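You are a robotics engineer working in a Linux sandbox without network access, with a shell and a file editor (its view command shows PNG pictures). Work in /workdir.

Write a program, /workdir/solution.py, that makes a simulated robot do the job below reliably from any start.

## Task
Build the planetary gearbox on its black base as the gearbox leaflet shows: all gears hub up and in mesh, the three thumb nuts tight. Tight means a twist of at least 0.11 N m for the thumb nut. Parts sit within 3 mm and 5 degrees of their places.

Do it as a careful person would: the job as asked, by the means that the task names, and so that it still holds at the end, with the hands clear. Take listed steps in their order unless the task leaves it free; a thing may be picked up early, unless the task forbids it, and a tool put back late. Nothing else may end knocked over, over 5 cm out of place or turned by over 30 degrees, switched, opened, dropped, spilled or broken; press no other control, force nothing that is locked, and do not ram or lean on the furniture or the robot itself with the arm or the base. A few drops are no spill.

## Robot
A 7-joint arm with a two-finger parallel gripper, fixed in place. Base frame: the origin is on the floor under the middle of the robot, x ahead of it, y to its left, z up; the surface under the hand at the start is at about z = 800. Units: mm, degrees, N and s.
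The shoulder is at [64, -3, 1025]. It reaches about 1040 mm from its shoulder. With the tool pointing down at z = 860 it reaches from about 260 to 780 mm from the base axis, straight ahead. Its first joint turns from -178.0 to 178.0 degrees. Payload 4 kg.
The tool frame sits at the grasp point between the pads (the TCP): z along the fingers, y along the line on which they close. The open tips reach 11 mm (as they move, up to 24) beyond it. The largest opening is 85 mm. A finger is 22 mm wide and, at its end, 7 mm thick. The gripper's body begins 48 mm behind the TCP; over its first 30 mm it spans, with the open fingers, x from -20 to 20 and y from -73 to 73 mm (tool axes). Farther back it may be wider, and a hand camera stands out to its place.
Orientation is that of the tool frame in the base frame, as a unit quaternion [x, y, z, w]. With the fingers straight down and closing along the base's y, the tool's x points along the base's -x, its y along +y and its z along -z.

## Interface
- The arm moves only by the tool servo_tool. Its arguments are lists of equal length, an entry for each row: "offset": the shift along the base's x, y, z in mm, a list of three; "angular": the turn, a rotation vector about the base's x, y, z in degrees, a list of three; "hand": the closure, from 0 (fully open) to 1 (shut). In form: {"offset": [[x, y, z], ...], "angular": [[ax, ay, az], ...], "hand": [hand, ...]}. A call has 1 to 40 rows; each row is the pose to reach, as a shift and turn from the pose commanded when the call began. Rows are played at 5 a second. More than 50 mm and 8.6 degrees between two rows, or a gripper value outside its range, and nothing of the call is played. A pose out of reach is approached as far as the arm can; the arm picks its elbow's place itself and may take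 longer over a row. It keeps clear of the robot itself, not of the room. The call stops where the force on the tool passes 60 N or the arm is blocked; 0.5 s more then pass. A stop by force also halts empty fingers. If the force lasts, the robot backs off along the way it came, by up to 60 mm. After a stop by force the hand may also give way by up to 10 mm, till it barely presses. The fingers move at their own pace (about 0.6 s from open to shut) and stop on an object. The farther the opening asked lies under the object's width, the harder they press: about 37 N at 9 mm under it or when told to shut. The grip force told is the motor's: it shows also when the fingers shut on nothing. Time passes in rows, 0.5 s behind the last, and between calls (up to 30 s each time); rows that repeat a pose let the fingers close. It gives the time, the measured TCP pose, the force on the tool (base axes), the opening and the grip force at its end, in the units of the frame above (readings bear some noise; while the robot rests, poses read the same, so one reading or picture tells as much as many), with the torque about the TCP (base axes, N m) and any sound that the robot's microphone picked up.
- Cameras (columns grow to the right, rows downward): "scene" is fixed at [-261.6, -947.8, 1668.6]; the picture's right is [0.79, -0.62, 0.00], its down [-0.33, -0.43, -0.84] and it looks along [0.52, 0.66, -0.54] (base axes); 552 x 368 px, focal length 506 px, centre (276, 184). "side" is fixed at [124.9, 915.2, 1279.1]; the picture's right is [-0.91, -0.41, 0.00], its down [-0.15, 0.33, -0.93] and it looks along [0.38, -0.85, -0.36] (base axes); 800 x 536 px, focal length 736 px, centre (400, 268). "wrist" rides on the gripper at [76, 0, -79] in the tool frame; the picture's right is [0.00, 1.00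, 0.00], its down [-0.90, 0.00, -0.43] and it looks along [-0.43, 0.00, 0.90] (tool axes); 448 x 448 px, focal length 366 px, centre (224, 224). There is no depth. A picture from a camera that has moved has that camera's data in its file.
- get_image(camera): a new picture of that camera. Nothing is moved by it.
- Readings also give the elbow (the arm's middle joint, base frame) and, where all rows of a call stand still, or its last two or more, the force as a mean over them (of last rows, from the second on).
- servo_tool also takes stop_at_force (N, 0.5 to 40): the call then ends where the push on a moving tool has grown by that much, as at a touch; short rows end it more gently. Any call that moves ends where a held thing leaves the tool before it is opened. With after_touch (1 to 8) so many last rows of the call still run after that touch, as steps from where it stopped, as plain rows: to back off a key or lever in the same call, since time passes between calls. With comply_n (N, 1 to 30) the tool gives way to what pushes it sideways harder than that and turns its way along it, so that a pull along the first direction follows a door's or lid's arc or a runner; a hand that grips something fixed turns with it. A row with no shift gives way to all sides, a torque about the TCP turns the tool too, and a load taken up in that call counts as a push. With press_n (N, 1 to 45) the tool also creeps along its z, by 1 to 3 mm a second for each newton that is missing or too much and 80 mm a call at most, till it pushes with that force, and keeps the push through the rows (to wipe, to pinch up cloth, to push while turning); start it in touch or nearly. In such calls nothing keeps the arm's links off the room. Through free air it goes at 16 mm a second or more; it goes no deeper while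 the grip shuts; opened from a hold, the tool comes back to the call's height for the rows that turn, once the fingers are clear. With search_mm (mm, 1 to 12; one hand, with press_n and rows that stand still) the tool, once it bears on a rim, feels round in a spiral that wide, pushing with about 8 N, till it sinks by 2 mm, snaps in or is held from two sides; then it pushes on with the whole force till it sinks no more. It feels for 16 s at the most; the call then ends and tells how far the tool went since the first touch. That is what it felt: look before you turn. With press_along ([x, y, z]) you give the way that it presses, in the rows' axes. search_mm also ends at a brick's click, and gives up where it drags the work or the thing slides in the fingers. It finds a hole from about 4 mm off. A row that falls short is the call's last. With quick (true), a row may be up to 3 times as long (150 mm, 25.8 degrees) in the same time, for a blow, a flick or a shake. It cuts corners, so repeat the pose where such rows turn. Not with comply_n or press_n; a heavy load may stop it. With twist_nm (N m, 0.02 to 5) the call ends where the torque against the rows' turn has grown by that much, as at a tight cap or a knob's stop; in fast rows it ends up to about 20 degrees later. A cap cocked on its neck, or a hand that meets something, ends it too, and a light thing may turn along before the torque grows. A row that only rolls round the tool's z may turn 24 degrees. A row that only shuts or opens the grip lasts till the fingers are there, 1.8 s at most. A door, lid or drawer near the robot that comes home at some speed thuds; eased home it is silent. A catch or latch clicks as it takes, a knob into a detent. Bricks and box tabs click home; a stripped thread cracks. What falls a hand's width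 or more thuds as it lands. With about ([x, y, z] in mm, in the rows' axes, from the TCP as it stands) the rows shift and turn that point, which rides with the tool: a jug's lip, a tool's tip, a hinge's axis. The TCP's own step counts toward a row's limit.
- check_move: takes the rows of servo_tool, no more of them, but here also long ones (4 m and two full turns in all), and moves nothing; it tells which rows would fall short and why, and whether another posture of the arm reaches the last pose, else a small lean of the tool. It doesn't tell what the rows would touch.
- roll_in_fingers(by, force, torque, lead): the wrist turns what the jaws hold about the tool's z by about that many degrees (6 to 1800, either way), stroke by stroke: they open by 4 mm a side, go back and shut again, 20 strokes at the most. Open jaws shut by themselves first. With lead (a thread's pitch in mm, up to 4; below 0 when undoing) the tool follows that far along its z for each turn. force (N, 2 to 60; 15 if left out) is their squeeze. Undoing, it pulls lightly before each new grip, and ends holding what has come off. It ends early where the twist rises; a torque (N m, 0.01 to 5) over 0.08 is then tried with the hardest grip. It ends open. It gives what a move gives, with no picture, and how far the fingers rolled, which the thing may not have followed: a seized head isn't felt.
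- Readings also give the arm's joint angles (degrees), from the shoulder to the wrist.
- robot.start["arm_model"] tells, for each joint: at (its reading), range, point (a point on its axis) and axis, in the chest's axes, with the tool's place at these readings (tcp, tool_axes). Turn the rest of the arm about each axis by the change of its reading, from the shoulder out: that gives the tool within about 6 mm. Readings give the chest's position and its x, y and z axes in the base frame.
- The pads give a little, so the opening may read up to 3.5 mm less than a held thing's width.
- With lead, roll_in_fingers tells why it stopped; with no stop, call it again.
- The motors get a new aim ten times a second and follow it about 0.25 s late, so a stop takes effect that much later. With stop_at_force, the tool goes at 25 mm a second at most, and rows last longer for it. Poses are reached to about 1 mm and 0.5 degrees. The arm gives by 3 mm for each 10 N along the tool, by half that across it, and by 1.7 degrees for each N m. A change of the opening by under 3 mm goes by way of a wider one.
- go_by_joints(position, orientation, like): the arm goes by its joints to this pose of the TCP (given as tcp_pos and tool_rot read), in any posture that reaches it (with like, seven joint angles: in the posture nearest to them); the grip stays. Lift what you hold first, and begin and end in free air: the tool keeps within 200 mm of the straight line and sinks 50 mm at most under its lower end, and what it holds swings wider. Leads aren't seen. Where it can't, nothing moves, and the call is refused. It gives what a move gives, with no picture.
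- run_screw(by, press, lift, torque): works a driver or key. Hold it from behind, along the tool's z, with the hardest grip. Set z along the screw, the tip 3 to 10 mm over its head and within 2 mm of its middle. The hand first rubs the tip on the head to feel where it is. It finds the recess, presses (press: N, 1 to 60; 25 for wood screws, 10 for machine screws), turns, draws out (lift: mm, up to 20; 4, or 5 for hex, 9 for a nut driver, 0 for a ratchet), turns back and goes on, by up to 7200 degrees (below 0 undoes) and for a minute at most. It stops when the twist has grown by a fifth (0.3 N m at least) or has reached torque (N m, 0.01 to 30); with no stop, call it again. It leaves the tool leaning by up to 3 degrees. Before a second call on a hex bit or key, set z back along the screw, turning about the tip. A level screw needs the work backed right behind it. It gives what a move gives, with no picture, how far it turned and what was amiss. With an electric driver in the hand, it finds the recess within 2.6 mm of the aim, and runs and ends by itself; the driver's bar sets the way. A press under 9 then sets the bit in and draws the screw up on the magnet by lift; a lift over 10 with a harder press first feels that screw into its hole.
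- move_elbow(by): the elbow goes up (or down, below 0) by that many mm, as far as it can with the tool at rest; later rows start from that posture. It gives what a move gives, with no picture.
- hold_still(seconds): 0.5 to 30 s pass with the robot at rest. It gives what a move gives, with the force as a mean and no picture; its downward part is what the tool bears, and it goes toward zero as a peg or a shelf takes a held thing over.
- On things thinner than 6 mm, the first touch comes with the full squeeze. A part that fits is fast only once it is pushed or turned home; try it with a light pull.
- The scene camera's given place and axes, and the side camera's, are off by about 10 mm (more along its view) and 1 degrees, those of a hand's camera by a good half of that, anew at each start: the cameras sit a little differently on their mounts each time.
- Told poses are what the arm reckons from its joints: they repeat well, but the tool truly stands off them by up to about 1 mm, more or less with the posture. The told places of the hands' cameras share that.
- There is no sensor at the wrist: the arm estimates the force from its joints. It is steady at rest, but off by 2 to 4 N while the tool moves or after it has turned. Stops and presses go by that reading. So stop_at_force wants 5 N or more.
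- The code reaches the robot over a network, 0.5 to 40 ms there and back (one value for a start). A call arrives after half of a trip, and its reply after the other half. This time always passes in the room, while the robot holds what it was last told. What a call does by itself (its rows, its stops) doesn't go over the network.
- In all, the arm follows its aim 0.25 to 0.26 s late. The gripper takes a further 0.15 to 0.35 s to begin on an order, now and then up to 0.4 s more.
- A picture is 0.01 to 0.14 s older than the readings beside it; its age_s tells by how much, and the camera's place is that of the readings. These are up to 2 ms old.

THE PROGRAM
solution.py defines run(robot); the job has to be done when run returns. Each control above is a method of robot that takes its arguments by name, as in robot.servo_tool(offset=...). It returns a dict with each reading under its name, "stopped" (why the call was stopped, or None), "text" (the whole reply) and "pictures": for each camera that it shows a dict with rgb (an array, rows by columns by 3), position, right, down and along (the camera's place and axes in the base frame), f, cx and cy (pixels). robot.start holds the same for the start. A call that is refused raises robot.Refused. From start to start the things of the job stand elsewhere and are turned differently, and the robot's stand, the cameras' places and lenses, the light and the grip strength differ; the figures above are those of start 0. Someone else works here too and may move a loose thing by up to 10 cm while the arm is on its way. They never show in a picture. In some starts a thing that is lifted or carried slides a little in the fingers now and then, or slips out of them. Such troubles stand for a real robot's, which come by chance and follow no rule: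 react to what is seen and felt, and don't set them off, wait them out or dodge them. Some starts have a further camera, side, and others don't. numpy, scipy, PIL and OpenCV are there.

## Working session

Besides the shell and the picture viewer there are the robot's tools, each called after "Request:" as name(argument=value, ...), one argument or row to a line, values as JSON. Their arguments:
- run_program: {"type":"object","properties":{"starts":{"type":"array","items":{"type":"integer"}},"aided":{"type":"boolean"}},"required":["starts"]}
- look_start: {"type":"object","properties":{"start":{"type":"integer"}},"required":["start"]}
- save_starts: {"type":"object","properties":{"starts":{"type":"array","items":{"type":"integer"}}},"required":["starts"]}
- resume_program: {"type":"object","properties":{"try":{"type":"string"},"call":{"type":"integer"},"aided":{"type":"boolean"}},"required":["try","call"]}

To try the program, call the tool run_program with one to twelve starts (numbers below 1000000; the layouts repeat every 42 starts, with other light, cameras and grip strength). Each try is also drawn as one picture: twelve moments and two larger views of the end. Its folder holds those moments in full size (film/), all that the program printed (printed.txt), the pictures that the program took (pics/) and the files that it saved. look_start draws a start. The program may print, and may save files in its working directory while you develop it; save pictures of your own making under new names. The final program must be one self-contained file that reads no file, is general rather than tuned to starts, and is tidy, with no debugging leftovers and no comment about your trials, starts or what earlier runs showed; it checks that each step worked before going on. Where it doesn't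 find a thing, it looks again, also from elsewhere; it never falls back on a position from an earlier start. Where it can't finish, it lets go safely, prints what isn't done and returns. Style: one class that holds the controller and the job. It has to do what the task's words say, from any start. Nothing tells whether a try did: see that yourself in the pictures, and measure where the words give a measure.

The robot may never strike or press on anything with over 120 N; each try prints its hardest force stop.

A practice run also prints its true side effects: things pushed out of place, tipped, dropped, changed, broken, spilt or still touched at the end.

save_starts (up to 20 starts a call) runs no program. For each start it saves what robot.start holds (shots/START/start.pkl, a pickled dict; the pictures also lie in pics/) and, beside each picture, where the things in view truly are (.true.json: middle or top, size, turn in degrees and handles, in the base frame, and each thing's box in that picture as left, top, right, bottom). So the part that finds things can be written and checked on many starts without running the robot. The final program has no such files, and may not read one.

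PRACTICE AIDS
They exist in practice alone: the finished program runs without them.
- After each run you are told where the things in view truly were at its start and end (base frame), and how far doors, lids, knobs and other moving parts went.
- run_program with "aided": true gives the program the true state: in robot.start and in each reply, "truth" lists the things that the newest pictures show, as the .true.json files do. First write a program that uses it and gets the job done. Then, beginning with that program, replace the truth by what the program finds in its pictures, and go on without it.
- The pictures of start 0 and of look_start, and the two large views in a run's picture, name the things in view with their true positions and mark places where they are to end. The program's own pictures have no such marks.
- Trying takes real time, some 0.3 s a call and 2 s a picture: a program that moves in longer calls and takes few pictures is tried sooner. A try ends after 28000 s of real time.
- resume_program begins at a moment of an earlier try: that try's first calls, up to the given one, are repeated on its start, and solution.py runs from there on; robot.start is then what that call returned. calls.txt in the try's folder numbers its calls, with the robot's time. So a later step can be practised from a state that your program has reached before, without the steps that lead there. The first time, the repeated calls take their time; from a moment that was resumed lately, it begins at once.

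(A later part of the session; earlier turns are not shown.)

Request:
run_program(
  starts=[1003,2017,3029,4044,5051,6066,7078,8085,9099,10112,11125,12131],
  aided=false,
)

```text
start 1003: the program ran to its end; ended at 1681 s after 539 calls; force stops 0; side effects: none; picture: runs/029_start1003/film.png
truly, at the start (base frame, mm): planet pin middle [159.0, 669.0, 823.0], turned 71.0 degrees; planet gear middle [358.0, 580.0, 810.0], turned 18.0 degrees; planet pin middle [218.0, 541.0, 823.0], turned -87.0 degrees; planet gear middle [84.0, 725.0, 810.0], turned 3.0 degrees; planet pin middle [302.0, 536.0, 823.0], turned -71.0 degrees; planet gear middle [197.0, 475.0, 810.0], turned 104.0 degrees; sun gear middle [91.0, 572.0, 810.0], turned -117.0 degrees; ring gear middle [453.0, 280.0, 842.0], turned -173.0 degrees; bearing bridge middle [662.0, 181.0, 815.0], turned -145.0 degrees; thumb nut middle [374.0, 376.0, 807.0], turned -95.0 degrees; thumb nut middle [663.0, 400.0, 807.0], turned -45.0 degrees; thumb nut middle [665.0, 306.0, 815.0], turned 168.0 degrees; gearbox base middle [400.0, 477.0, 860.0], turned -45.0 degrees; gear board middle [218.0, 593.0, 809.0], turned -44.0 degrees; ring board middle [552.0, 291.0, 804.0], turned -48.0 degrees; gearbox leaflet middle [405.0, 719.0, 933.0], turned -45.0 degrees
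truly, at the end (base frame, mm): planet pin middle [377.0, 455.0, 871.0], turned 44.0 degrees; planet gear middle [387.0, 495.0, 876.0], turned -8.0 degrees; planet pin middle [387.0, 495.0, 871.0], turned -59.0 degrees; planet gear middle [377.0, 455.0, 876.0], turned -39.0 degrees; planet pin middle [417.0, 466.0, 871.0], turned -146.0 degrees; planet gear middle [417.0, 466.0, 876.0], turned 22.0 degrees; sun gear middle [394.0, 472.0, 876.0], turned -127.0 degrees; ring gear middle [394.0, 472.0, 900.0], turned -147.0 degrees; bearing bridge middle [404.0, 482.0, 916.0], turned -45.0 degrees; thumb nut middle [340.0, 486.0, 920.0], turned 150.0 degrees; thumb nut middle [432.0, 512.0, 920.0], turned 50.0 degrees; thumb nut middle [408.0, 419.0, 920.0], turned -98.0 degrees; gearbox base middle [399.0, 477.0, 860.0], turned -44.0 degrees; ring board middle [552.0, 291.0, 804.0], turned -48.0 degrees; gear board middle [218.0, 593.0, 809.0], turned -44.0 degrees
The gearbox is built and its three thumb nuts are tight.

start 2017: the program ran to its end; ended at 2193 s after 764 calls; force stops 0; side effects: none; picture: runs/029_start2017/film.png
truly, at the start (base frame, mm): planet pin middle [590.0, 391.0, 815.0], turned 144.0 degrees; planet gear middle [352.0, 248.0, 810.0], turned 4.0 degrees; planet pin middle [561.0, 318.0, 804.0], turned -89.0 degrees; planet gear middle [389.0, 305.0, 810.0], turned -37.0 degrees; planet pin middle [336.0, 105.0, 815.0], turned -141.0 degrees; planet gear middle [451.0, 499.0, 818.0], turned 87.0 degrees; sun gear middle [612.0, 198.0, 810.0], turned 93.0 degrees; ring gear middle [408.0, 0.0, 842.0], turned 115.0 degrees; bearing bridge middle [406.0, -184.0, 815.0], turned -103.0 degrees; thumb nut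 middle [612.0, 305.0, 807.0], turned -91.0 degrees; thumb nut middle [530.0, -24.0, 815.0], turned -70.0 degrees; thumb nut middle [390.0, 152.0, 807.0], turned -142.0 degrees; gearbox base middle [520.0, 205.0, 860.0], turned -90.0 degrees; gear board middle [490.0, 425.0, 809.0], turned -90.0 degrees
truly, at the end (base frame, mm): planet pin middle [525.0, 184.0, 871.0], turned 53.0 degrees; planet gear middle [525.0, 184.0, 876.0], turned -69.0 degrees; planet pin middle [489.0, 205.0, 871.0], turned -160.0 degrees; planet gear middle [525.0, 225.0, 876.0], turned -40.0 degrees; planet pin middle [525.0, 225.0, 871.0], turned -104.0 degrees; planet gear middle [489.0, 204.0, 876.0], turned -158.0 degrees; sun gear middle [513.0, 204.0, 876.0], turned 143.0 degrees; ring gear middle [513.0, 204.0, 900.0], turned 132.0 degrees; bearing bridge middle [527.0, 204.0, 916.0], turned -90.0 degrees; thumb nut middle [486.0, 157.0, 920.0], turned -57.0 degrees; thumb nut middle [568.0, 204.0, 920.0], turned 23.0 degrees; thumb nut middle [486.0, 252.0, 920.0], turned -109.0 degrees; gearbox base middle [520.0, 205.0, 860.0], turned -90.0 degrees; ring board middle [508.0, -50.0, 804.0], turned -83.0 degrees
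The gearbox is built and its three thumb nuts are tight.

start 3029: the program ran to its end; ended at 1832 s after 604 calls; force stops 0; side effects: none; picture: runs/029_start3029/film.png
truly, at the start (base frame, mm): planet pin middle [431.0, 520.0, 815.0], turned 39.0 degrees; planet gear middle [318.0, 565.0, 818.0], turned -9.0 degrees; planet pin middle [491.0, 377.0, 815.0], turned 10.0 degrees; planet gear middle [469.0, 643.0, 810.0], turned 165.0 degrees; planet pin middle [237.0, 421.0, 815.0], turned -4.0 degrees; planet gear middle [473.0, 283.0, 810.0], turned -75.0 degrees; sun gear middle [201.0, 473.0, 810.0], turned 116.0 degrees; ring gear middle [230.0, 232.0, 839.0], turned 19.0 degrees; bearing bridge middle [269.0, -7.0, 817.0], turned -32.0 degrees; thumb nut middle [472.0, 346.0, 807.0], turned 95.0 degrees; thumb nut middle [382.0, 40.0, 815.0], turned -154.0 degrees; thumb nut middle [473.0, 179.0, 807.0], turned 76.0 degrees; gearbox base middle [370.0, 355.0, 860.0], turned -90.0 degrees; ring board middle [324.0, 109.0, 804.0], turned -93.0 degrees; parts bin middle [682.0, 239.0, 838.0], turned -92.0 degrees
truly, at the end (base frame, mm): planet pin middle [375.0, 375.0, 871.0], turned 35.0 degrees; planet gear middle [339.0, 354.0, 876.0], turned -63.0 degrees; planet pin middle [339.0, 355.0, 871.0], turned -31.0 degrees; planet gear middle [375.0, 334.0, 876.0], turned -155.0 degrees; planet pin middle [375.0, 334.0, 871.0], turned 26.0 degrees; planet gear middle [375.0, 375.0, 876.0], turned -32.0 degrees; sun gear middle [363.0, 355.0, 876.0], turned 79.0 degrees; ring gear middle [362.0, 355.0, 900.0], turned -76.0 degrees; bearing bridge middle [356.0, 366.0, 916.0], turned 30.0 degrees; thumb nut middle [336.0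, 307.0, 920.0], turned -112.0 degrees; thumb nut middle [335.0, 402.0, 920.0], turned -51.0 degrees; thumb nut middle [418.0, 355.0, 920.0], turned 174.0 degrees; gearbox base middle [370.0, 355.0, 860.0], turned -90.0 degrees; ring board middle [324.0, 109.0, 804.0], turned -93.0 degrees
truly, parts that move: vise handle turns from 0 (shut) to 360 (open) degrees: 0 at the start, 0 to 0 on the way, 0 at the end
The gearbox is built and its three thumb nuts are tight.

start 4044: the program ran to its end; ended at 1509 s after 466 calls; force stops 0; side effects: none; picture: runs/029_start4044/film.png
truly, at the start (base frame, mm): planet pin middle [508.0, 272.0, 815.0], turned 88.0 degrees; planet gear middle [527.0, 345.0, 810.0], turned 1.0 degrees; planet pin middle [434.0, 281.0, 815.0], turned -92.0 degrees; planet gear middle [508.0, 149.0, 810.0], turned -135.0 degrees; planet pin middle [686.0, -107.0, 815.0], turned -71.0 degrees; planet gear middle [610.0, 243.0, 818.0], turned -37.0 degrees; sun gear middle [729.0, -51.0, 810.0], turned -42.0 degrees; ring gear middle [495.0, -150.0, 842.0], turned 111.0 degrees; bearing bridge middle [498.0, -291.0, 817.0], turned -86.0 degrees; thumb nut middle [620.0, -325.0, 815.0], turned 56.0 degrees; thumb nut middle [514.0, -51.0, 807.0], turned 126.0 degrees; thumb nut middle [616.0, -228.0, 815.0], turned -56.0 degrees; ring board middle [572.0, -233.0, 804.0], turned -92.0 degrees
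truly, at the end (base frame, mm): planet pin middle [626.0, 26.0, 871.0], turned 115.0 degrees; planet gear middle [590.0, 5.0, 876.0], turned -41.0 degrees; planet pin middle [626.0, -16.0, 871.0], turned 170.0 degrees; planet gear middle [626.0, 26.0, 876.0], turned -100.0 degrees; planet pin middle [590.0, 5.0, 871.0], turned -49.0 degrees; planet gear middle [626.0, -15.0, 876.0], turned -131.0 degrees; sun gear middle [614.0, 5.0, 876.0], turned -5.0 degrees; ring gear middle [614.0, 5.0, 900.0], turned 121.0 degrees; bearing bridge middle [628.0, 5.0, 916.0], turned -90.0 degrees; thumb nut middle [669.0, 5.0, 920.0], turned 163.0 degrees; thumb nut middle [586.0, -43.0, 920.0], turned -30.0 degrees; thumb nut middle [586.0, 53.0, 920.0], turned 44.0 degrees; gearbox base middle [621.0, 5.0, 860.0], turned -90.0 degrees; ring board middle [572.0, -233.0, 804.0], turned -92.0 degrees
truly, parts that move: vise release button slides from 0 (shut) to 6 (open) mm: -0 at the start, -0 to -0 on the way, -0 at the end
The gearbox is built and its three thumb nuts are tight.

start 5051: the program ran to its end; ended at 1840 s after 616 calls; force stops 0; side effects: none; picture: runs/029_start5051/film.png
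truly, at the start (base frame, mm): planet pin middle [517.0, 339.0, 815.0], turned -120.0 degrees; planet gear middle [288.0, 379.0, 818.0], turned -74.0 degrees; planet pin middle [382.0, 213.0, 815.0], turned 80.0 degrees; planet gear middle [344.0, 459.0, 810.0], turned -90.0 degrees; planet pin middle [426.0, 392.0, 815.0], turned 13.0 degrees; planet gear middle [317.0, 223.0, 810.0], turned 93.0 degrees; sun gear middle [275.0, 492.0, 815.0], turned -176.0 degrees; ring gear middle [421.0, 116.0, 834.0], turned 11.0 degrees; bearing bridge middle [733.0, -61.0, 817.0], turned 53.0 degrees; thumb nut middle [717.0, 128.0, 811.0], turned 130.0 degrees; thumb nut middle [600.0, -104.0, 807.0], turned -70.0 degrees; thumb nut middle [565.0, 306.0, 807.0], turned 132.0 degrees; gearbox base middle [506.0, 230.0, 860.0], turned -45.0 degrees
truly, at the end (base frame, mm): planet pin middle [484.0, 208.0, 871.0], turned -140.0 degrees; planet gear middle [494.0, 248.0, 876.0], turned -26.0 degrees; planet pin middle [494.0, 248.0, 871.0], turned 3.0 degrees; planet gear middle [523.0, 219.0, 876.0], turned -146.0 degrees; planet pin middle [524.0, 219.0, 871.0], turned -23.0 degrees; planet gear middle [484.0, 208.0, 876.0], turned 93.0 degrees; sun gear middle [500.0, 225.0, 876.0], turned 73.0 degrees; ring gear middle [500.0, 225.0, 900.0], turned 26.0 degrees; bearing bridge middle [487.0, 228.0, 916.0], turned 76.0 degrees; thumb nut middle [515.0, 172.0, 920.0], turned -104.0 degrees; thumb nut middle [539.0, 264.0, 920.0], turned 52.0 degrees; thumb nut middle [447.0, 239.0, 920.0], turned -131.0 degrees; gearbox base middle [505.0, 230.0, 860.0], turned -45.0 degrees; gear board middle [329.0, 364.0, 809.0], turned -45.0 degrees
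truly, parts that move: vise handle turns from 0 (shut) to 360 (open) degrees: 0 at the start, 0 to 0 on the way, 0 at the end
The gearbox is built and its three thumb nuts are tight.

start 6066: the program ran to its end; ended at 1593 s after 501 calls; force stops 0; side effects: none; picture: runs/029_start6066/film.png
truly, at the start (base frame, mm): planet pin middle [272.0, -283.0, 815.0], turned -19.0 degrees; planet gear middle [499.0, -245.0, 818.0], turned 94.0 degrees; planet pin middle [618.0, -112.0, 815.0], turned -8.0 degrees; planet gear middle [733.0, -183.0, 810.0], turned -4.0 degrees; planet pin middle [436.0, -312.0, 815.0], turned 175.0 degrees; planet gear middle [575.0, -56.0, 810.0], turned 54.0 degrees; sun gear middle [345.0, -475.0, 810.0], turned 36.0 degrees; ring gear middle [92.0, -534.0, 842.0], turned -107.0 degrees; bearing bridge middle [151.0, -695.0, 817.0], turned 81.0 degrees; thumb nut middle [393.0, -287.0, 807.0], turned -19.0 degrees; thumb nut middle [359.0, -542.0, 807.0], turned 131.0 degrees; thumb nut middle [301.0, -262.0, 807.0], turned -39.0 degrees; gear board middle [541.0, -223.0, 809.0], turned -135.0 degrees; gearbox base middle [407.0, -399.0, 860.0], turned -135.0 degrees
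truly, at the end (base frame, mm): planet pin middle [425.0, -389.0, 871.0], turned 33.0 degrees; planet gear middle [425.0, -389.0, 876.0], turned 131.0 degrees; planet pin middle [385.0, -378.0, 871.0], turned -54.0 degrees; planet gear middle [385.0, -378.0, 876.0], turned -50.0 degrees; planet pin middle [396.0, -418.0, 871.0], turned 12.0 degrees; planet gear middle [396.0, -418.0, 876.0], turned -49.0 degrees; sun gear middle [402.0, -395.0, 876.0], turned 94.0 degrees; ring gear middle [402.0, -395.0, 900.0], turned -71.0 degrees; bearing bridge middle [389.0, -399.0, 916.0], turned 105.0 degrees; thumb nut middle [441.0, -434.0, 920.0], turned -81.0 degrees; thumb nut middle [416.0, -342.0, 920.0], turned -139.0 degrees; thumb nut middle [349.0, -409.0, 920.0], turned -1.0 degrees; gearbox base middle [407.0, -400.0, 860.0], turned -135.0 degrees; ring board middle [182.0, -552.0, 804.0], turned -134.0 degrees; gear board middle [541.0, -223.0, 809.0], turned -135.0 degrees
truly, parts that move: vise release button slides from 0 (shut) to 6 (open) mm: -0 at the start, -0 to -0 on the way, -0 at the end
The gearbox is built and its three thumb nuts are tight.

start 7078: the program ran to its end; ended at 1749 s after 583 calls; force stops 0; side effects: none; picture: runs/029_start7078/film.png
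truly, at the start (base frame, mm): planet pin middle [475.0, 267.0, 823.0], turned -52.0 degrees; planet gear middle [456.0, 159.0, 818.0], turned 96.0 degrees; planet pin middle [422.0, 185.0, 815.0], turned 97.0 degrees; planet gear middle [400.0, 16.0, 810.0], turned 28.0 degrees; planet pin middle [594.0, 321.0, 815.0], turned -100.0 degrees; planet gear middle [524.0, 415.0, 810.0], turned 138.0 degrees; sun gear middle [382.0, 359.0, 810.0], turned -138.0 degrees; ring gear middle [436.0, -192.0, 842.0], turned -84.0 degrees; bearing bridge middle [374.0, -327.0, 816.0], turned -106.0 degrees; thumb nut middle [343.0, -1.0, 807.0], turned 14.0 degrees; thumb nut middle [605.0, 184.0, 807.0], turned -154.0 degrees; thumb nut middle [568.0, -360.0, 815.0], turned -31.0 degrees; gearbox base middle [520.0, 5.0, 860.0], turned -90.0 degrees; gear board middle [490.0, 225.0, 809.0], turned -90.0 degrees; ring board middle [480.0, -235.0, 804.0], turned -90.0 degrees
truly, at the end (base frame, mm): planet pin middle [525.0, 25.0, 871.0], turned -12.0 degrees; planet gear middle [489.0, 4.0, 876.0], turned 75.0 degrees; planet pin middle [489.0, 5.0, 871.0], turned 82.0 degrees; planet gear middle [525.0, 25.0, 876.0], turned 43.0 degrees; planet pin middle [525.0, -16.0, 871.0], turned 56.0 degrees; planet gear middle [525.0, -16.0, 876.0], turned -17.0 degrees; sun gear middle [513.0, 5.0, 876.0], turned -148.0 degrees; ring gear middle [513.0, 4.0, 900.0], turned -60.0 degrees; bearing bridge middle [527.0, 4.0, 916.0], turned -90.0 degrees; thumb nut middle [485.0, -43.0, 920.0], turned 71.0 degrees; thumb nut middle [486.0, 52.0, 920.0], turned -145.0 degrees; thumb nut middle [568.0, 4.0, 920.0], turned 73.0 degrees; gearbox base middle [520.0, 5.0, 860.0], turned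 -90.0 degrees; ring board middle [480.0, -235.0, 804.0], turned -90.0 degrees; gear board middle [490.0, 225.0, 809.0], turned -90.0 degrees
The gearbox is built and its three thumb nuts are tight.

start 8085: the program ran to its end; ended at 1745 s after 541 calls; force stops 0; side effects: none; picture: runs/029_start8085/film.png
truly, at the start (base frame, mm): planet pin middle [391.0, 292.0, 815.0], turned -35.0 degrees; planet gear middle [499.0, 391.0, 818.0], turned 93.0 degrees; planet pin middle [668.0, 95.0, 815.0], turned -45.0 degrees; planet gear middle [496.0, 207.0, 818.0], turned 128.0 degrees; planet pin middle [630.0, 451.0, 815.0], turned 151.0 degrees; planet gear middle [638.0, -88.0, 815.0], turned -118.0 degrees; sun gear middle [628.0, 157.0, 810.0], turned 91.0 degrees; ring gear middle [442.0, 92.0, 834.0], turned 3.0 degrees; bearing bridge middle [467.0, -191.0, 817.0], turned 167.0 degrees; thumb nut middle [536.0, -43.0, 807.0], turned -114.0 degrees; thumb nut middle [467.0, -30.0, 807.0], turned 150.0 degrees; thumb nut middle [394.0, -19.0, 807.0], turned 96.0 degrees; gearbox base middle [570.0, 55.0, 860.0], turned -90.0 degrees; gear board middle [540.0, 275.0, 809.0], turned -90.0 degrees; gearbox leaflet middle [826.0, 253.0, 933.0], turned -100.0 degrees
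truly, at the end (base frame, mm): planet pin middle [575.0, 34.0, 871.0], turned -109.0 degrees; planet gear middle [539.0, 55.0, 876.0], turned 41.0 degrees; planet pin middle [539.0, 55.0, 871.0], turned 157.0 degrees; planet gear middle [574.0, 76.0, 876.0], turned 161.0 degrees; planet pin middle [575.0, 75.0, 871.0], turned 144.0 degrees; sun gear middle [562.0, 55.0, 876.0], turned 64.0 degrees; ring gear middle [562.0, 55.0, 900.0], turned -2.0 degrees; bearing bridge middle [556.0, 43.0, 916.0], turned 150.0 degrees; thumb nut middle [535.0, 102.0, 920.0], turned 41.0 degrees; thumb nut middle [618.0, 55.0, 920.0], turned -30.0 degrees; thumb nut middle [535.0, 7.0, 920.0], turned 178.0 degrees; gearbox base middle [570.0, 55.0, 860.0], turned -90.0 degrees; ring board middle [554.0, -219.0, 804.0], turned -101.0 degrees; gear board middle [540.0, 275.0, 809.0], turned -90.0 degrees
truly, parts that move: vise release button slides from 0 (shut) to 6 (open) mm: -0 at the start, -0 to -0 on the way, -0 at the end
The gearbox is built and its three thumb nuts are tight.

start 9099: the program ran to its end; ended at 1866 s after 642 calls; force stops 0; side effects: none; picture: runs/029_start9099/film.png
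truly, at the start (base frame, mm): planet pin middle [527.0, 459.0, 815.0], turned 50.0 degrees; planet gear middle [491.0, 513.0, 810.0], turned -114.0 degrees; planet pin middle [494.0, 464.0, 815.0], turned -111.0 degrees; planet gear middle [519.0, 414.0, 818.0], turned 167.0 degrees; planet pin middle [603.0, 358.0, 815.0], turned 76.0 degrees; planet gear middle [407.0, 176.0, 810.0], turned -32.0 degrees; sun gear middle [624.0, 69.0, 810.0], turned 178.0 degrees; ring gear middle [425.0, -69.0, 842.0], turned 57.0 degrees; bearing bridge middle [408.0, -253.0, 817.0], turned -132.0 degrees; thumb nut middle [574.0, -12.0, 815.0], turned -108.0 degrees; thumb nut middle [526.0, -233.0, 815.0], turned 1.0 degrees; thumb nut middle [541.0, -126.0, 815.0], turned 21.0 degrees; gearbox base middle [520.0, 105.0, 860.0], turned -90.0 degrees; ring board middle [480.0, -135.0, 804.0], turned -90.0 degrees; gear board middle [505.0, 308.0, 809.0], turned -90.0 degrees
truly, at the end (base frame, mm): planet pin middle [524.0, 126.0, 871.0], turned 58.0 degrees; planet gear middle [489.0, 105.0, 876.0], turned -146.0 degrees; planet pin middle [488.0, 105.0, 871.0], turned -156.0 degrees; planet gear middle [524.0, 84.0, 876.0], turned 94.0 degrees; planet pin middle [524.0, 84.0, 871.0], turned -16.0 degrees; planet gear middle [524.0, 126.0, 876.0], turned -176.0 degrees; sun gear middle [512.0, 105.0, 876.0], turned -168.0 degrees; ring gear middle [512.0, 105.0, 900.0], turned 76.0 degrees; bearing bridge middle [526.0, 105.0, 916.0], turned -90.0 degrees; thumb nut middle [485.0, 57.0, 920.0], turned 1.0 degrees; thumb nut middle [567.0, 105.0, 920.0], turned 109.0 degrees; thumb nut middle [485.0, 152.0, 920.0], turned 131.0 degrees; gearbox base middle [519.0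, 105.0, 860.0], turned -90.0 degrees; ring board middle [480.0, -135.0, 804.0], turned -90.0 degrees; gear board middle [505.0, 308.0, 809.0], turned -90.0 degrees
truly, parts that move: vise handle turns from 0 (shut) to 360 (open) degrees: 0 at the start, 0 to 0 on the way, 0 at the end; vise release button slides from 0 (shut) to 6 (open) mm: -0 at the start, -0 to -0 on the way, -0 at the end
The gearbox is built and its three thumb nuts are tight.

start 10112: the program ran to its end; ended at 1610 s after 517 calls; force stops 0; side effects: none; picture: runs/029_start10112/film.png
truly, at the start (base frame, mm): planet pin middle [424.0, 85.0, 815.0], turned -18.0 degrees; planet gear middle [587.0, 200.0, 815.0], turned 28.0 degrees; planet pin middle [597.0, -161.0, 823.0], turned 70.0 degrees; planet gear middle [645.0, 57.0, 810.0], turned 41.0 degrees; planet pin middle [616.0, 254.0, 815.0], turned -108.0 degrees; planet gear middle [431.0, 269.0, 810.0], turned 22.0 degrees; sun gear middle [418.0, 175.0, 810.0], turned -24.0 degrees; ring gear middle [431.0, -25.0, 834.0], turned -56.0 degrees; bearing bridge middle [542.0, -443.0, 814.0], turned 144.0 degrees; thumb nut middle [408.0, -367.0, 807.0], turned 38.0 degrees; thumb nut middle [455.0, -314.0, 815.0], turned 141.0 degrees; thumb nut middle [670.0, -75.0, 807.0], turned 113.0 degrees; gearbox base middle [570.0, -45.0, 860.0], turned -90.0 degrees; gear board middle [523.0, 180.0, 809.0], turned -90.0 degrees; ring board middle [539.0, -287.0, 804.0], turned -91.0 degrees; gearbox leaflet middle [809.0, 184.0, 933.0], turned -90.0 degrees
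truly, at the end (base frame, mm): planet pin middle [575.0, -66.0, 871.0], turned -81.0 degrees; planet gear middle [575.0, -66.0, 876.0], turned -3.0 degrees; planet gear middle [576.0, -25.0, 876.0], turned 59.0 degrees; planet pin middle [576.0, -25.0, 871.0], turned -101.0 degrees; planet gear middle [540.0, -45.0, 876.0], turned -32.0 degrees; sun gear middle [564.0, -45.0, 876.0], turned -74.0 degrees; ring gear middle [564.0, -46.0, 900.0], turned -56.0 degrees; bearing bridge middle [578.0, -46.0, 916.0], turned -90.0 degrees; thumb nut middle [536.0, 2.0, 920.0], turned 151.0 degrees; thumb nut middle [618.0, -46.0, 920.0], turned -100.0 degrees; thumb nut middle [536.0, -93.0, 920.0], turned 168.0 degrees; gearbox base middle [570.0, -45.0, 860.0], turned -90.0 degrees; gear board middle [523.0, 180.0, 809.0], turned -90.0 degrees; ring board middle [539.0, -287.0, 804.0], turned -91.0 degrees
truly, parts that move: vise release button slides from 0 (shut) to 6 (open) mm: -0 at the start, -0 to -0 on the way, -0 at the end
The gearbox is built and its three thumb nuts are tight.

start 11125: the program ran to its end; ended at 2263 s after 813 calls; force stops 0; side effects: none; picture: runs/029_start11125/film.png
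truly, at the start (base frame, mm): planet pin middle [159.0, 669.0, 823.0], turned 71.0 degrees; planet gear middle [358.0, 580.0, 810.0], turned 18.0 degrees; planet pin middle [218.0, 541.0, 823.0], turned -87.0 degrees; planet gear middle [84.0, 725.0, 810.0], turned 3.0 degrees; planet pin middle [301.0, 536.0, 823.0], turned -71.0 degrees; planet gear middle [197.0, 475.0, 810.0], turned 104.0 degrees; sun gear middle [90.0, 572.0, 810.0], turned -117.0 degrees; ring gear middle [453.0, 280.0, 842.0], turned -173.0 degrees; bearing bridge middle [662.0, 182.0, 815.0], turned -145.0 degrees; thumb nut middle [374.0, 376.0, 807.0], turned -95.0 degrees; thumb nut middle [662.0, 401.0, 807.0], turned -45.0 degrees; thumb nut middle [665.0, 306.0, 815.0], turned 168.0 degrees; gear board middle [218.0, 594.0, 809.0], turned -44.0 degrees; gearbox base middle [399.0, 477.0, 860.0], turned -45.0 degrees
truly, at the end (base frame, mm): planet pin middle [418.0, 466.0, 871.0], turned -10.0 degrees; planet gear middle [389.0, 495.0, 876.0], turned 2.0 degrees; planet pin middle [389.0, 496.0, 871.0], turned -79.0 degrees; planet gear middle [378.0, 456.0, 876.0], turned -88.0 degrees; planet pin middle [378.0, 456.0, 871.0], turned -101.0 degrees; planet gear middle [418.0, 466.0, 876.0], turned 1.0 degrees; sun gear middle [395.0, 473.0, 876.0], turned -137.0 degrees; ring gear middle [395.0, 472.0, 900.0], turned -154.0 degrees; bearing bridge middle [405.0, 482.0, 916.0], turned -45.0 degrees; thumb nut middle [409.0, 419.0, 920.0], turned 8.0 degrees; thumb nut middle [433.0, 511.0, 920.0], turned -5.0 degrees; thumb nut middle [341.0, 487.0, 920.0], turned -92.0 degrees; gearbox base middle [400.0, 477.0, 860.0], turned -45.0 degrees; ring board middle [552.0, 292.0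, 804.0], turned -48.0 degrees; gear board middle [218.0, 594.0, 809.0], turned -44.0 degrees
truly, parts that move: vise release button slides from 0 (shut) to 6 (open) mm: -0 at the start, -0 to -0 on the way, -0 at the end; vise handle turns from 0 (shut) to 360 (open) degrees: 0 at the start, 0 to 0 on the way, 0 at the end
The gearbox is built and its three thumb nuts are tight.

start 12131: the program ran to its end; ended at 1756 s after 583 calls; force stops 0; side effects: none; picture: runs/029_start12131/film.png
truly, at the start (base frame, mm): planet pin middle [497.0, 410.0, 815.0], turned 109.0 degrees; planet gear middle [676.0, 107.0, 810.0], turned -97.0 degrees; planet pin middle [642.0, 123.0, 823.0], turned 47.0 degrees; planet gear middle [464.0, 307.0, 810.0], turned -94.0 degrees; planet pin middle [728.0, -91.0, 815.0], turned -164.0 degrees; planet gear middle [658.0, 240.0, 814.0], turned 51.0 degrees; sun gear middle [467.0, 189.0, 810.0], turned 159.0 degrees; ring gear middle [478.0, -34.0, 834.0], turned -150.0 degrees; bearing bridge middle [583.0, -357.0, 817.0], turned 69.0 degrees; thumb nut middle [772.0, -59.0, 807.0], turned 63.0 degrees; thumb nut middle [671.0, -375.0, 815.0], turned 103.0 degrees; thumb nut middle [469.0, -174.0, 807.0], turned -177.0 degrees
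truly, at the end (base frame, mm): planet pin middle [625.0, 26.0, 871.0], turned 122.0 degrees; planet gear middle [589.0, 5.0, 876.0], turned -118.0 degrees; planet pin middle [625.0, -16.0, 871.0], turned 142.0 degrees; planet gear middle [625.0, 26.0, 876.0], turned 93.0 degrees; sun gear middle [613.0, 5.0, 876.0], turned 162.0 degrees; ring gear middle [612.0, 5.0, 900.0], turned -144.0 degrees; bearing bridge middle [605.0, -7.0, 916.0], turned 150.0 degrees; thumb nut middle [585.0, 53.0, 920.0], turned 137.0 degrees; thumb nut middle [668.0, 5.0, 920.0], turned -149.0 degrees; thumb nut middle [585.0, -43.0, 920.0], turned -81.0 degrees; gearbox base middle [620.0, 5.0, 860.0], turned -90.0 degrees; gear board middle [590.0, 225.0, 809.0], turned -90.0 degrees
truly, parts that move: vise release button slides from 0 (shut) to 6 (open) mm: -0 at the start, -0 to -0 on the way, -0 at the end
The gearbox is built and its three thumb nuts are tight.
```

```bash
cd /workdir/runs; ls 029_start2017; ls 029_start2017/pics | wc -l; head -c 1500 029_start2017/calls.txt; echo; cat 029_start2017/printed.txt; cat ../dev/drops.py; cat 029_*/calls.txt | sed -E 's/-?[0-9]+(\.[0-9]+)?/N/g' | sort | uniq -c | sort -rn | head -40
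```

```text
calls.txt
film
film.png
pics
printed.txt
solution.py
506
1 7.6 s go_by_joints
2 10.2 s go_by_joints
3 10.2 s get_image
4 12.8 s go_by_joints
5 12.8 s get_image
6 14.2 s go_by_joints
7 14.2 s get_image
8 16.9 s go_by_joints
9 16.9 s get_image
10 18.6 s go_by_joints
11 18.6 s get_image
12 23.1 s go_by_joints
13 23.1 s get_image
14 27.7 s go_by_joints
15 27.7 s get_image
16 30.3 s go_by_joints
17 30.3 s get_image
18 38.0 s go_by_joints
19 38.0 s get_image
20 42.5 s go_by_joints
21 42.5 s get_image
22 46.5 s go_by_joints
23 46.5 s get_image
24 49.1 s go_by_joints
25 49.1 s get_image
26 54.4 s go_by_joints
27 54.4 s get_image
28 58.8 s go_by_joints
29 58.8 s get_image
30 64.1 s go_by_joints
31 64.1 s get_image
32 69.1 s go_by_joints
33 69.1 s get_image
34 74.3 s go_by_joints
35 74.3 s get_image
36 79.5 s go_by_joints
37 83.4 s go_by_joints
38 83.5 s get_image
39 85.3 s go_by_joints
40 85.3 s get_image
41 87.2 s go_by_joints
42 87.2 s get_image
43 88.9 s go_by_joints
44 88.9 s get_image
45 90.6 s go_by_joints
46 90.6 s get_image
47 92.5 s go_by_joints
48 92.5 s get_image
49 95.1 s go_by_joints
50 95.2 s get_image
51 97.7 s go_by_joints
52 97.7 s get_image
53 99.5 s go_by_joints
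54 99.5 s get_image
55 100.9 s go_by_joints
56 100.9 s get_image
57 102.6 s go_by_joints
58 102.6 s get_image
59 104.6 s go_by_joints
60 104.6 s get_image
61 106.2 s go_by_joints
62 106.2 s get_image
63 107.9 s go_by_joints
64 107.9 s get_image
65 109.3 s go_by_joints
66 109.3 s get_image
67 110.8 s go_by_joints
68 110.8 s get_image
69 112.1 s go_by_joints
70 112.
The gearbox is built and its three thumb nuts are tight.
import re,sys,glob
for d in sorted(glob.glob(f'/workdir/runs/{sys.argv[1]}*')):
    print('==',d.split('/')[-1]); on=False; o=[]
    for l in open(d+'/log.txt'):
        m=re.match(r'@(\d+) v(\d+) ([A-Z_]+) ?(.*)',l)
        if not m: continue
        n,v,k,r=m.groups(); nums=re.findall(r'-?\d+\.?\d*',r)
        if k=='DROP': on=True; o=[f"@{n} {r.split('[')[0]}{[round(float(x)) for x in nums[:3]]}:"]
        elif not on: continue
        elif k=='FIT': print('  ',*o,'OK'); on=False
        elif k=='SURVEY': o.append(f'S(v{v})')
        elif k=='INSPECT': o.append(f"{'I' if r[0]=='T' else 'i'}{float(nums[4]):.1f}"+(f"/t{float(nums[3]):.0f}/z{float(nums[2]):.0f}" if r[0]=='T' else ''))
        elif k=='CONFIRM': o.append(f"{'C' if r[0]=='T' else 'c'}{nums[0]}")
        elif k=='PLAN_RESCUE': o.append('noplan' if 'None' in r else 'rescue')
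        elif k in('PICK','SET_DOWN','INSERT','START_THREAD'):
            if len(o)>1: o.append(k[:4] if r[0]=='T' else f'!{k[:4].lower()}@{n}')
        elif k=='FOLLOW_BASE': o.append('F')
    if on: print('  ',*o,'FAILED')
   2461 N N s servo_tool
   2280 N N s get_image
   2275 N N s go_by_joints
    148 N N s roll_in_fingers
```

View /workdir/runs/029_start12131/film.png

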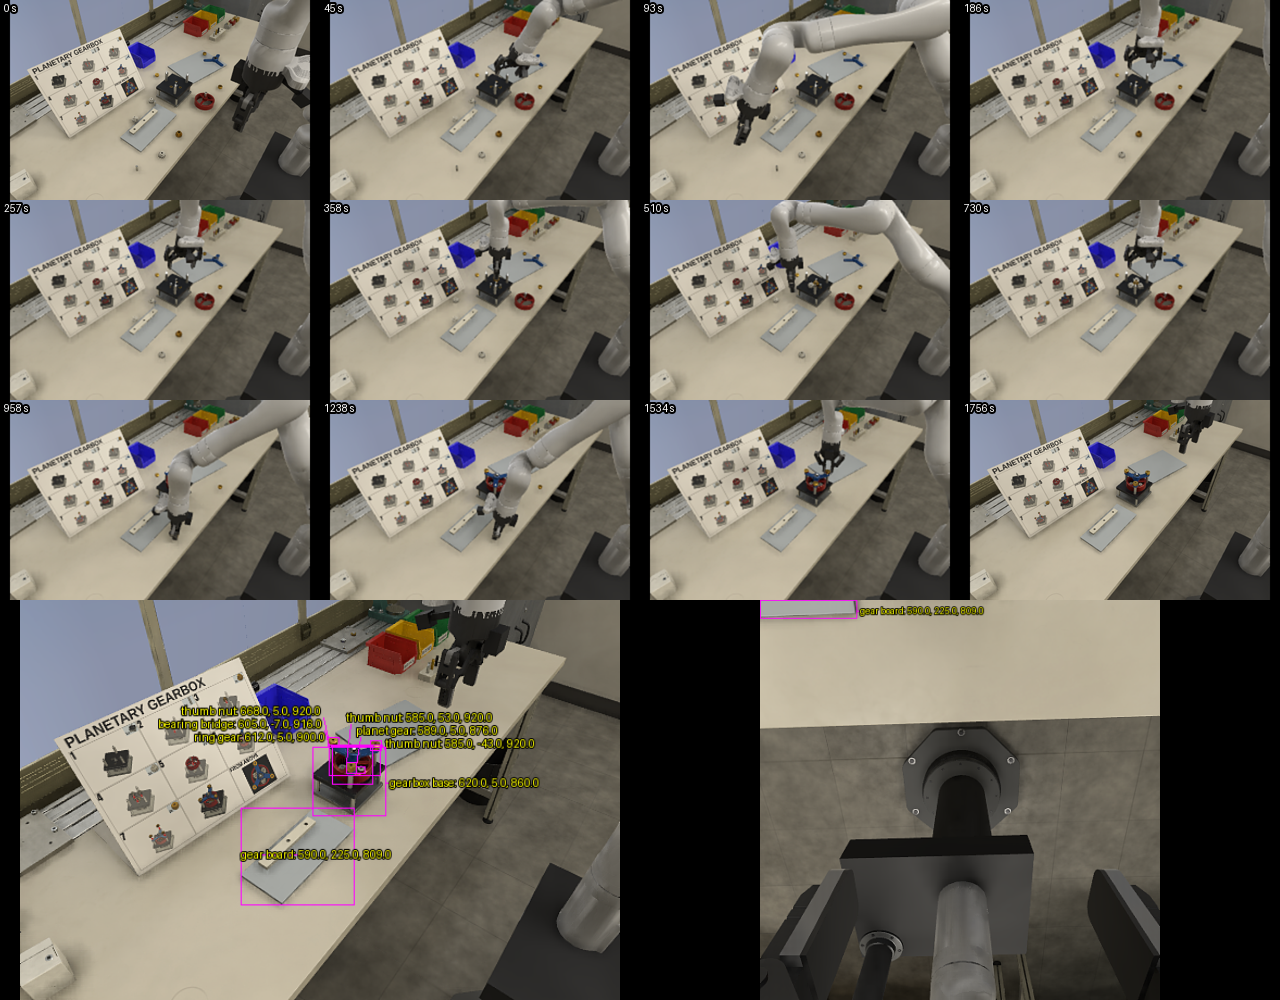

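```bash
cd /workdir/runs; md5sum ../solution.py 029_start2017/solution.py; ls 029_start2017/pics | head -8; ls 029_start2017/pics | tail -4; f=$(ls 029_start2017/pics/*.json | sed -n 60p); echo $f; cat $f; echo
python3 - <<'E'
import glob,re
for d in sorted(glob.glob('029_*'), key=lambda s:int(s.split('start')[1])):
    s=''.join({'servo_tool':'s','get_image':'I','go_by_joints':'j','roll_in_fingers':'R'}[l.split()[-1]] for l in open(d+'/calls.txt'))
    print(d,len(s),'pics',s.count('I'),'rolls',[len(x) for x in re.findall('R+',s)])
E
```

```text
0a139e7af0295b879ccedff749e5a6d1  ../solution.py
0a139e7af0295b879ccedff749e5a6d1  029_start2017/solution.py
000_scene.json
000_scene.png
000_side.json
000_side.png
000_wrist.json
000_wrist.png
004_wrist.json
004_wrist.png
823_wrist.json
823_wrist.png
825_wrist.json
825_wrist.png
029_start2017/pics/176_wrist.json
{"position": [584.8, 482.4, 956.7], "right": [-0.2302, -0.9701, 0.0762], "down": [-0.8496, 0.2384, 0.4705], "along": [-0.4746, 0.0436, -0.8791], "f": 365.5, "cx": 224.0, "cy": 224.0, "age_s": 0.042}
029_start1003 539 pics 165 rolls [4, 4, 4]
029_start2017 764 pics 250 rolls [4, 4, 4]
029_start3029 600 pics 188 rolls [4, 4, 4]
029_start4044 466 pics 146 rolls [4, 4, 4]
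029_start5051 615 pics 191 rolls [4, 4, 4]
029_start6066 501 pics 156 rolls [4, 4, 4]
029_start7078 583 pics 189 rolls [4, 4, 4]
029_start8085 541 pics 164 rolls [8, 4, 4]
029_start9099 642 pics 215 rolls [4, 4, 4]
029_start10112 517 pics 157 rolls [4, 4, 4]
029_start11125 813 pics 272 rolls [4, 4, 4]
029_start12131 583 pics 187 rolls [4, 4, 4]
```

```bash
cd /workdir/runs; grep -B3 -A1 roll_in 029_start8085/calls.txt | head -40; cat ../dev/mkresume.py; cat ../dev/t_dev.py; cat ../dev/ev.py
```

```text
417 878.1 s servo_tool
418 880.2 s servo_tool
419 881.5 s servo_tool
420 942.7 s roll_in_fingers
421 1013.6 s roll_in_fingers
422 1050.9 s roll_in_fingers
423 1066.1 s roll_in_fingers
424 1077.3 s roll_in_fingers
425 1091.9 s roll_in_fingers
426 1113.9 s roll_in_fingers
427 1125.1 s roll_in_fingers
428 1126.6 s servo_tool
--
488 1267.7 s servo_tool
489 1269.9 s servo_tool
490 1270.8 s servo_tool
491 1332.7 s roll_in_fingers
492 1404.8 s roll_in_fingers
493 1441.5 s roll_in_fingers
494 1452.6 s roll_in_fingers
495 1454.1 s servo_tool
--
523 1519.6 s servo_tool
524 1521.5 s servo_tool
525 1522.5 s servo_tool
526 1583.6 s roll_in_fingers
527 1654.9 s roll_in_fingers
528 1692.3 s roll_in_fingers
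529 1705.5 s roll_in_fingers
530 1707.0 s servo_tool
# mkresume.py run view held?  -> t_resume.py
from data import *
import zlib,base64
name,k,held=sys.argv[1],int(sys.argv[2]),int(sys.argv[3])
g,E,V=state(name,k); e=E[k]
S=dict(base=e['base'],mount=e['mount'],mount_error=e['err'],bench=g.bench,ground=g.ground,bench_top=g.bench_top,floors=g.floors)
blob=base64.b64encode(zlib.compress(pickle.dumps((S,e['fitted'],e['parts'],e['held'] if held else None),protocol=4),9)).decode()
open('t_resume.py','w').write(f'''
import zlib,base64
BLOB="{blob}"
def find_base_(self):
    S,fitted,parts,held=pickle.loads(zlib.decompress(base64.b64decode(BLOB)))
    BY={{s.name:s for s in (PIN,SUN,PLANET,RING,BRIDGE,NUT)}}
    self.__dict__.update(S); self.fitted=[new_part(BY[n],p,2) for n,p in fitted]; self.loose=[new_part(BY[n],p,1) for n,p in parts] if held else []
    self.chart_obstacles(); self.skip=len(fitted); self.closure=1-self.opening/WIDE_OPEN
    if held:
        self.held=SimpleNamespace(shape=BY[held[0]],width=BY[held[0]].bands[0][0],grip=held[1]); self.closure=1.0; self.check_grip()
_fit2,_fetch2=Dev.fit,Dev.fetch
def fit2(self,*a,**k):
    self.skip-=1
    if self.skip<0: _fit2(self,*a,**k)
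Dev.find_base,Dev.fit=find_base_,fit2
Dev.fetch=lambda self,*a: self.held or _fetch2(self,*a)
''')
print(len(blob))

import time, pickle, traceback, resource
np.set_printoptions(precision=2,suppress=True,linewidth=200)
cv2.setNumThreads(1)
def ps(p): return f"{origin(p)} tilt {tilt_of(p):.1f} spin {spin_of(p):.1f}"
class Spy:
    def __init__(s,robot): s.r=robot; s.n=0; s.start=robot.start if 'wrist' in robot.start['pictures'] else {**robot.start,'pictures':robot.get_image(camera='wrist')['pictures']}; s.Refused=robot.Refused; s.d=None; s.truth=[]
    def __getattr__(s,name):
        def call(**k):
            r=getattr(s.r,name)(**k); s.n+=1
            if name!='get_image' and 'tcp_pos' in r:
                o={a:b for a,b in k.items() if a not in('offset','angular','hand','position','orientation','like')}
                if 'offset' in k: o=f"{len(k['offset'])}r {np.array(k['offset'][-1])} {np.array(k['angular'][-1]).round(1)} {o or ''}"
                extra={a:b for a,b in r.items() if not a.startswith('stopped') and a not in('stops so far','out of reach, approached as far as the arm can','mean force','stopped','text','clock','tcp_pos','tool_rot','force','wrist_torque','gripper_width','grip_force','joint angles','elbow',"joints allow a turn about the tool's z of",'chest position','chest axes','truth','pictures')}
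                open('log.txt','a').write(f"   #{s.n} {r['clock']} {name[:5]} {o} -> {r['tcp_pos']} F{r['force']} T{r['wrist_torque']} w{r['gripper_width']}/{r['grip_force']} q{np.round(r['joint angles']).astype(int).tolist()} {(r['stopped'] or '').replace('the force on the tool changed by as much as was asked; the commanded pose now lies on the row','TOUCH').replace(chr(39)+'s line, as far along as the tool got','')} {extra or ''}\n")
            if r.get('truth'): s.truth=r['truth']
            return r
        return call
class Dev(GearboxBuilder):
    tag='base'; nv=0
    def note(self,*a): open('log.txt','a').write(f"@{self.robot.n} v{self.nv-1} "+' '.join(f'{x:.2f}' if isinstance(x,(float,np.floating)) else str(x) for x in a)+'\n')
    def recognise(self,*a,**k):
        self.last=super().recognise(*a,**k); return self.last
    def build(self):
        try: super().build()
        except Exception: self.note(traceback.format_exc()); raise
    def look(self):
        v=super().look(); h=self.held
        pickle.dump(dict(truth=self.robot.truth,tag=self.tag,n=self.robot.n,png=cv2.imencode('.png',v.image)[1],told=v.told,tool=v.tool,opening=v.opening,f=v.f,centre=v.centre,base=self.base,err=self.mount_error,mount=self.mount,
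            held=h and (h.shape.name,h.grip),parts=[(p.shape.name,p.pose) for p in self.loose],fitted=[(p.shape.name,p.pose) for p in self.fitted]),open('V.pkl','ab'))
        self.lv=v; v.index=self.nv; self.nv+=1
        return v
def trace(name,show):
    f=getattr(GearboxBuilder,name,None)
    if f is None: return
    def g(self,*a,**k):
        old=self.tag; self.tag=name; before=self.held and self.held.grip
        r=f(self,*a,**k); self.tag=old
        try: self.note(name.upper(),*show(self,r,before,*a))
        except Exception as e: self.note(name.upper(),r,'(log error)',e)
        return r
    setattr(Dev,name,g)
trace('find_base',lambda s,r,b:(ps(s.base),origin(s.mount_error),turn_vector(s.mount_error)))
trace('survey',lambda s,r,b,*a:[np.round(s.arrivals).tolist()]+[f"\n      {p.shape.name} {middle_of(p).round(0)} t{tilt_of(p.pose):.0f} s{p.score:.2f}" for p in s.loose])
trace('inspect',lambda s,r,b,p,sh,l:(r,sh.name,middle_of(s.last),'tilt',tilt_of(s.last.pose),'score',s.last.score,'was',p.score))
trace('pick',lambda s,r,b,p,g:(r,p.shape.name,middle_of(p),'pitch',180-tilt_of(g.hold),'roll',s.roll_of(s.tool),'gap',g.gap,'w',s.opening,s.reading['grip_force']))
trace('check_grip',lambda s,r,b,*a:(s.held.shape.name,origin(s.held.grip)-origin(b),turn_vector(s.held.grip@inverse(b)),float(match_scores(s.held.shape,s.lv.tool@s.held.grip,[s.lv])[0])))
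trace('plan_move',lambda s,r,b,p:(ps(r[1]@r[0].hold),'part',ps(r[1])))
trace('plan_rescue',lambda s,r,b,p,spot:(ps(p.pose@r[0].hold),'width',r[0].width,'cost',r[0].cost))
for n in ('fit','set_down','empty_hand','insert','start_thread','tighten','lower','roll_nut'): trace(n,lambda s,r,b,*a:(r,))
trace('confirm',lambda s,r,b,p,*a:(r,p.shape.name,p.score))
trace('view_base',lambda s,r,b:(len(r),ps(s.base),[round(spin_of(inverse(s.base)@g.pose)%30,1) for g in s.fitted[3:7]],))
def run(robot):
    t=time.time(); d=Dev(Spy(robot))
    try: d.run()
    except Exception: print(traceback.format_exc()[-600:]); d.note(traceback.format_exc())
    print('fitted',len(d.fitted),'real',round(time.time()-t),'cpu',round(time.process_time()),'MB',resource.getrusage(0).ru_maxrss//1000)
import re,sys,glob
for d in sorted(glob.glob(f'/workdir/runs/{sys.argv[1]}*')):
    print('==',d.split('/')[-1]); o=[]; name=''; n0=0; low=9; tq=[]
    for l in open(d+'/log.txt'):
        if 'thud' in l or 'crack' in l: o.append('THUD' if 'thud' in l else 'CRACK')
        if 'search_mm' in l: o.append('srch')
        m=re.match(r'@(\d+) v(\d+) ([A-Z_]+) ?(.*)',l)
        if not m: continue
        n,v,k,r=m.groups(); nums=re.findall(r'-?\d+\.?\d*',r)
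        if k=='FIT':
            plain=[x for x in o if not re.match(r'I|PICK|INSE|STAR|C|SET_',x)]
            if plain and not (n0==0 and len(plain)==1) or o.count('SET_')>2: print('  ',f'@{n0}',name,*o)
            o=[]; n0=n
        elif k=='SURVEY': o.append(f'S(v{v})')
        elif k=='INSPECT': o.append(f"{'I' if r[0]=='T' else 'i'}{float(nums[4]):.1f}"+(f"/t{float(nums[3]):.0f}/z{float(nums[2]):.0f}" if r[0]=='T' else ''))
        elif k=='CONFIRM':
            o.append(f"{'C' if r[0]=='T' else 'c'}{nums[0]}"); name=' '.join(r.split()[1:3])
            if r[0]=='T': low=min(low,float(nums[0]))
        elif k=='PLAN_RESCUE': o.append('noplan' if 'None' in r else 'rescue')
        elif k=='TIGHTEN': tq.append(r[0])
        elif k in('PICK','SET_DOWN','INSERT','START_THREAD'): o.append(k[:4] if r[0]=='T' else f'!{k[:4].lower()}@{n}')
    if o: print('  ',f'@{n0}',*o,'FAILED')
    print('   lowest confirm',low,'tight',''.join(tq))
```

```bash
cd /workdir/dev; cat > ev2.py <<'E'
import glob,json,sys,re,numpy as np
def load(d):
    calls=[l.split() for l in open(d+'/calls.txt')]
    pics=sorted(p for p in glob.glob(d+'/pics/*_wrist.json') if '/000_' not in p)
    pics.sort(key=lambda p:int(p.split('/')[-1].split('_')[0]))
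    out=[];k=0;since=''
    for c in calls:
        if c[-1]=='get_image':
            j=json.load(open(pics[k]));r,dn,a=(np.array(j[n]) for n in('right','down','along'))
            z=-0.43*dn+0.903*a;x=-0.903*dn-0.43*a
            tcp=np.array(j['position'])-76*x+79*z
            out.append(dict(call=int(c[0]),t=float(c[1]),tcp=tcp,z=z,since=since,png=pics[k][:-4]+'png'));k+=1;since=''
        else: since+={'servo_tool':'s','go_by_joints':'j','roll_in_fingers':'R'}[c[-1]]
    assert k==len(pics),(k,len(pics))
    for a,b in zip(out,out[1:]):
        b['grip']= set(b['since'])=={'s'} and np.linalg.norm(b['tcp']-a['tcp']-48*a['z'])<9
    out[0]['grip']=False
    return out
if __name__=='__main__':
  for d in sorted(glob.glob(f'/workdir/runs/{sys.argv[1]}_*'), key=lambda s:int(s.split('start')[1])):
    o=load(d); g=[i for i,p in enumerate(o) if p['grip']]
    print('==',d.split('/')[-1],'grips',len(g))
    print('   ',' | '.join(f"@{o[i]['call']} z{o[i]['tcp'][2]:.0f}>{o[i+1]['tcp'][2]:.0f} +{(g+[len(o)])[n+1]-i}" for n,i in enumerate(g)))
E
python3 ev2.py 029
```

```text
== 029_start1003 grips 15
    @91 z850>921 +9 | @126 z850>921 +9 | @156 z850>921 +9 | @186 z839>936 +9 | @220 z838>938 +9 | @250 z839>939 +9 | @279 z840>861 +5 | @299 z839>939 +9 | @328 z878>1000 +9 | @357 z839>979 +9 | @385 z830>860 +5 | @407 z837>964 +9 | @447 z831>859 +9 | @478 z837>964 +9 | @514 z838>964 +6
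== 029_start2017 grips 15
    @92 z841>921 +9 | @123 z840>921 +61 | @297 z827>847 +39 | @398 z825>858 +5 | @421 z841>921 +9 | @455 z839>867 +9 | @482 z846>935 +9 | @514 z837>937 +9 | @543 z838>938 +9 | @572 z846>938 +9 | @601 z877>999 +9 | @631 z835>978 +9 | @660 z836>963 +9 | @699 z828>962 +9 | @737 z828>963 +6
== 029_start3029 grips 15
    @93 z836>915 +9 | @127 z836>915 +10 | @163 z836>915 +9 | @194 z832>930 +9 | @224 z832>932 +9 | @255 z834>992 +27 | @323 z834>854 +5 | @348 z833>932 +9 | @377 z840>932 +9 | @406 z868>994 +9 | @436 z836>974 +10 | @470 z823>957 +9 | @505 z830>957 +9 | @545 z825>846 +9 | @574 z824>958 +6
== 029_start4044 grips 12
    @89 z841>920 +9 | @120 z841>920 +9 | @152 z840>920 +9 | @186 z838>936 +9 | @216 z838>937 +9 | @245 z845>937 +10 | @278 z837>937 +9 | @307 z877>998 +9 | @336 z840>977 +9 | @364 z836>963 +9 | @399 z836>962 +9 | @440 z829>963 +6
== 029_start5051 grips 16
    @92 z841>921 +9 | @123 z841>921 +28 | @207 z842>922 +9 | @236 z839>866 +5 | @260 z846>935 +9 | @289 z847>939 +9 | @317 z838>937 +9 | @347 z838>938 +9 | @376 z869>1000 +9 | @406 z839>979 +9 | @435 z829>963 +10 | @476 z829>858 +9 | @505 z837>964 +9 | @541 z831>860 +6 | @566 z834>856 +5 | @590 z837>963 +6
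== 029_start6066 grips 13
    @93 z842>921 +9 | @127 z844>872 +9 | @156 z848>921 +9 | @187 z842>922 +9 | @221 z839>937 +9 | @250 z846>939 +9 | @279 z839>939 +9 | @310 z838>937 +9 | @339 z877>1000 +9 | @369 z839>977 +9 | @403 z828>963 +9 | @440 z828>963 +9 | @476 z828>962 +6
== 029_start7078 grips 15
    @89 z850>920 +9 | @119 z842>1013 +32 | @194 z829>858 +6 | @221 z833>867 +5 | @240 z850>922 +9 | @271 z842>922 +9 | @301 z839>937 +9 | @331 z839>939 +9 | @361 z839>939 +9 | @390 z847>939 +10 | @427 z878>1001 +9 | @457 z837>979 +9 | @486 z837>965 +9 | @523 z830>966 +9 | @558 z829>964 +6
== 029_start8085 grips 15
    @87 z844>872 +5 | @112 z851>922 +9 | @143 z841>922 +9 | @178 z842>922 +9 | @213 z838>936 +9 | @242 z847>939 +9 | @272 z841>868 +5 | @291 z847>940 +9 | @319 z847>939 +9 | @348 z871>1000 +9 | @377 z840>979 +9 | @409 z829>964 +9 | @453 z831>859 +9 | @480 z838>965 +9 | @516 z830>964 +6
== 029_start9099 grips 15
    @91 z841>920 +9 | @124 z841>921 +9 | @155 z841>920 +9 | @190 z838>935 +9 | @220 z838>937 +9 | @249 z846>1024 +32 | @323 z856>937 +9 | @353 z838>938 +9 | @383 z878>999 +9 | @413 z840>978 +10 | @448 z837>964 +9 | @483 z836>964 +9 | @519 z836>1024 +32 | @595 z831>855 +5 | @617 z836>962 +6
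== 029_start10112 grips 13
    @93 z842>922 +9 | @125 z841>921 +9 | @159 z850>922 +9 | @188 z838>936 +9 | @219 z839>939 +9 | @248 z843>869 +5 | @272 z847>939 +9 | @301 z839>939 +9 | @330 z870>1001 +9 | @360 z839>980 +9 | @389 z837>964 +9 | @424 z829>964 +16 | @492 z828>964 +6
== 029_start11125 grips 20
    @94 z850>922 +12 | @136 z850>923 +13 | @181 z851>921 +9 | @210 z839>937 +9 | @242 z839>939 +9 | @272 z839>939 +9 | @301 z840>862 +5 | @321 z839>1011 +32 | @398 z839>939 +9 | @427 z877>1000 +2 | @437 z949>1012 +8 | @461 z839>979 +9 | @492 z831>1012 +32 | @567 z831>1012 +28 | @632 z833>862 +5 | @652 z838>964 +9 | @687 z838>965 +10 | @730 z829>858 +10 | @763 z833>857 +5 | @788 z836>964 +6
== 029_start12131 grips 15
    @91 z841>921 +9 | @124 z841>921 +9 | @155 z849>920 +9 | @187 z837>935 +9 | @216 z842>861 +5 | @238 z838>937 +36 | @327 z838>938 +9 | @356 z838>938 +9 | @385 z870>1000 +9 | @415 z839>979 +9 | @443 z838>851 +5 | @465 z828>963 +9 | @501 z830>851 +5 | @523 z829>963 +9 | @558 z828>963 +6
```

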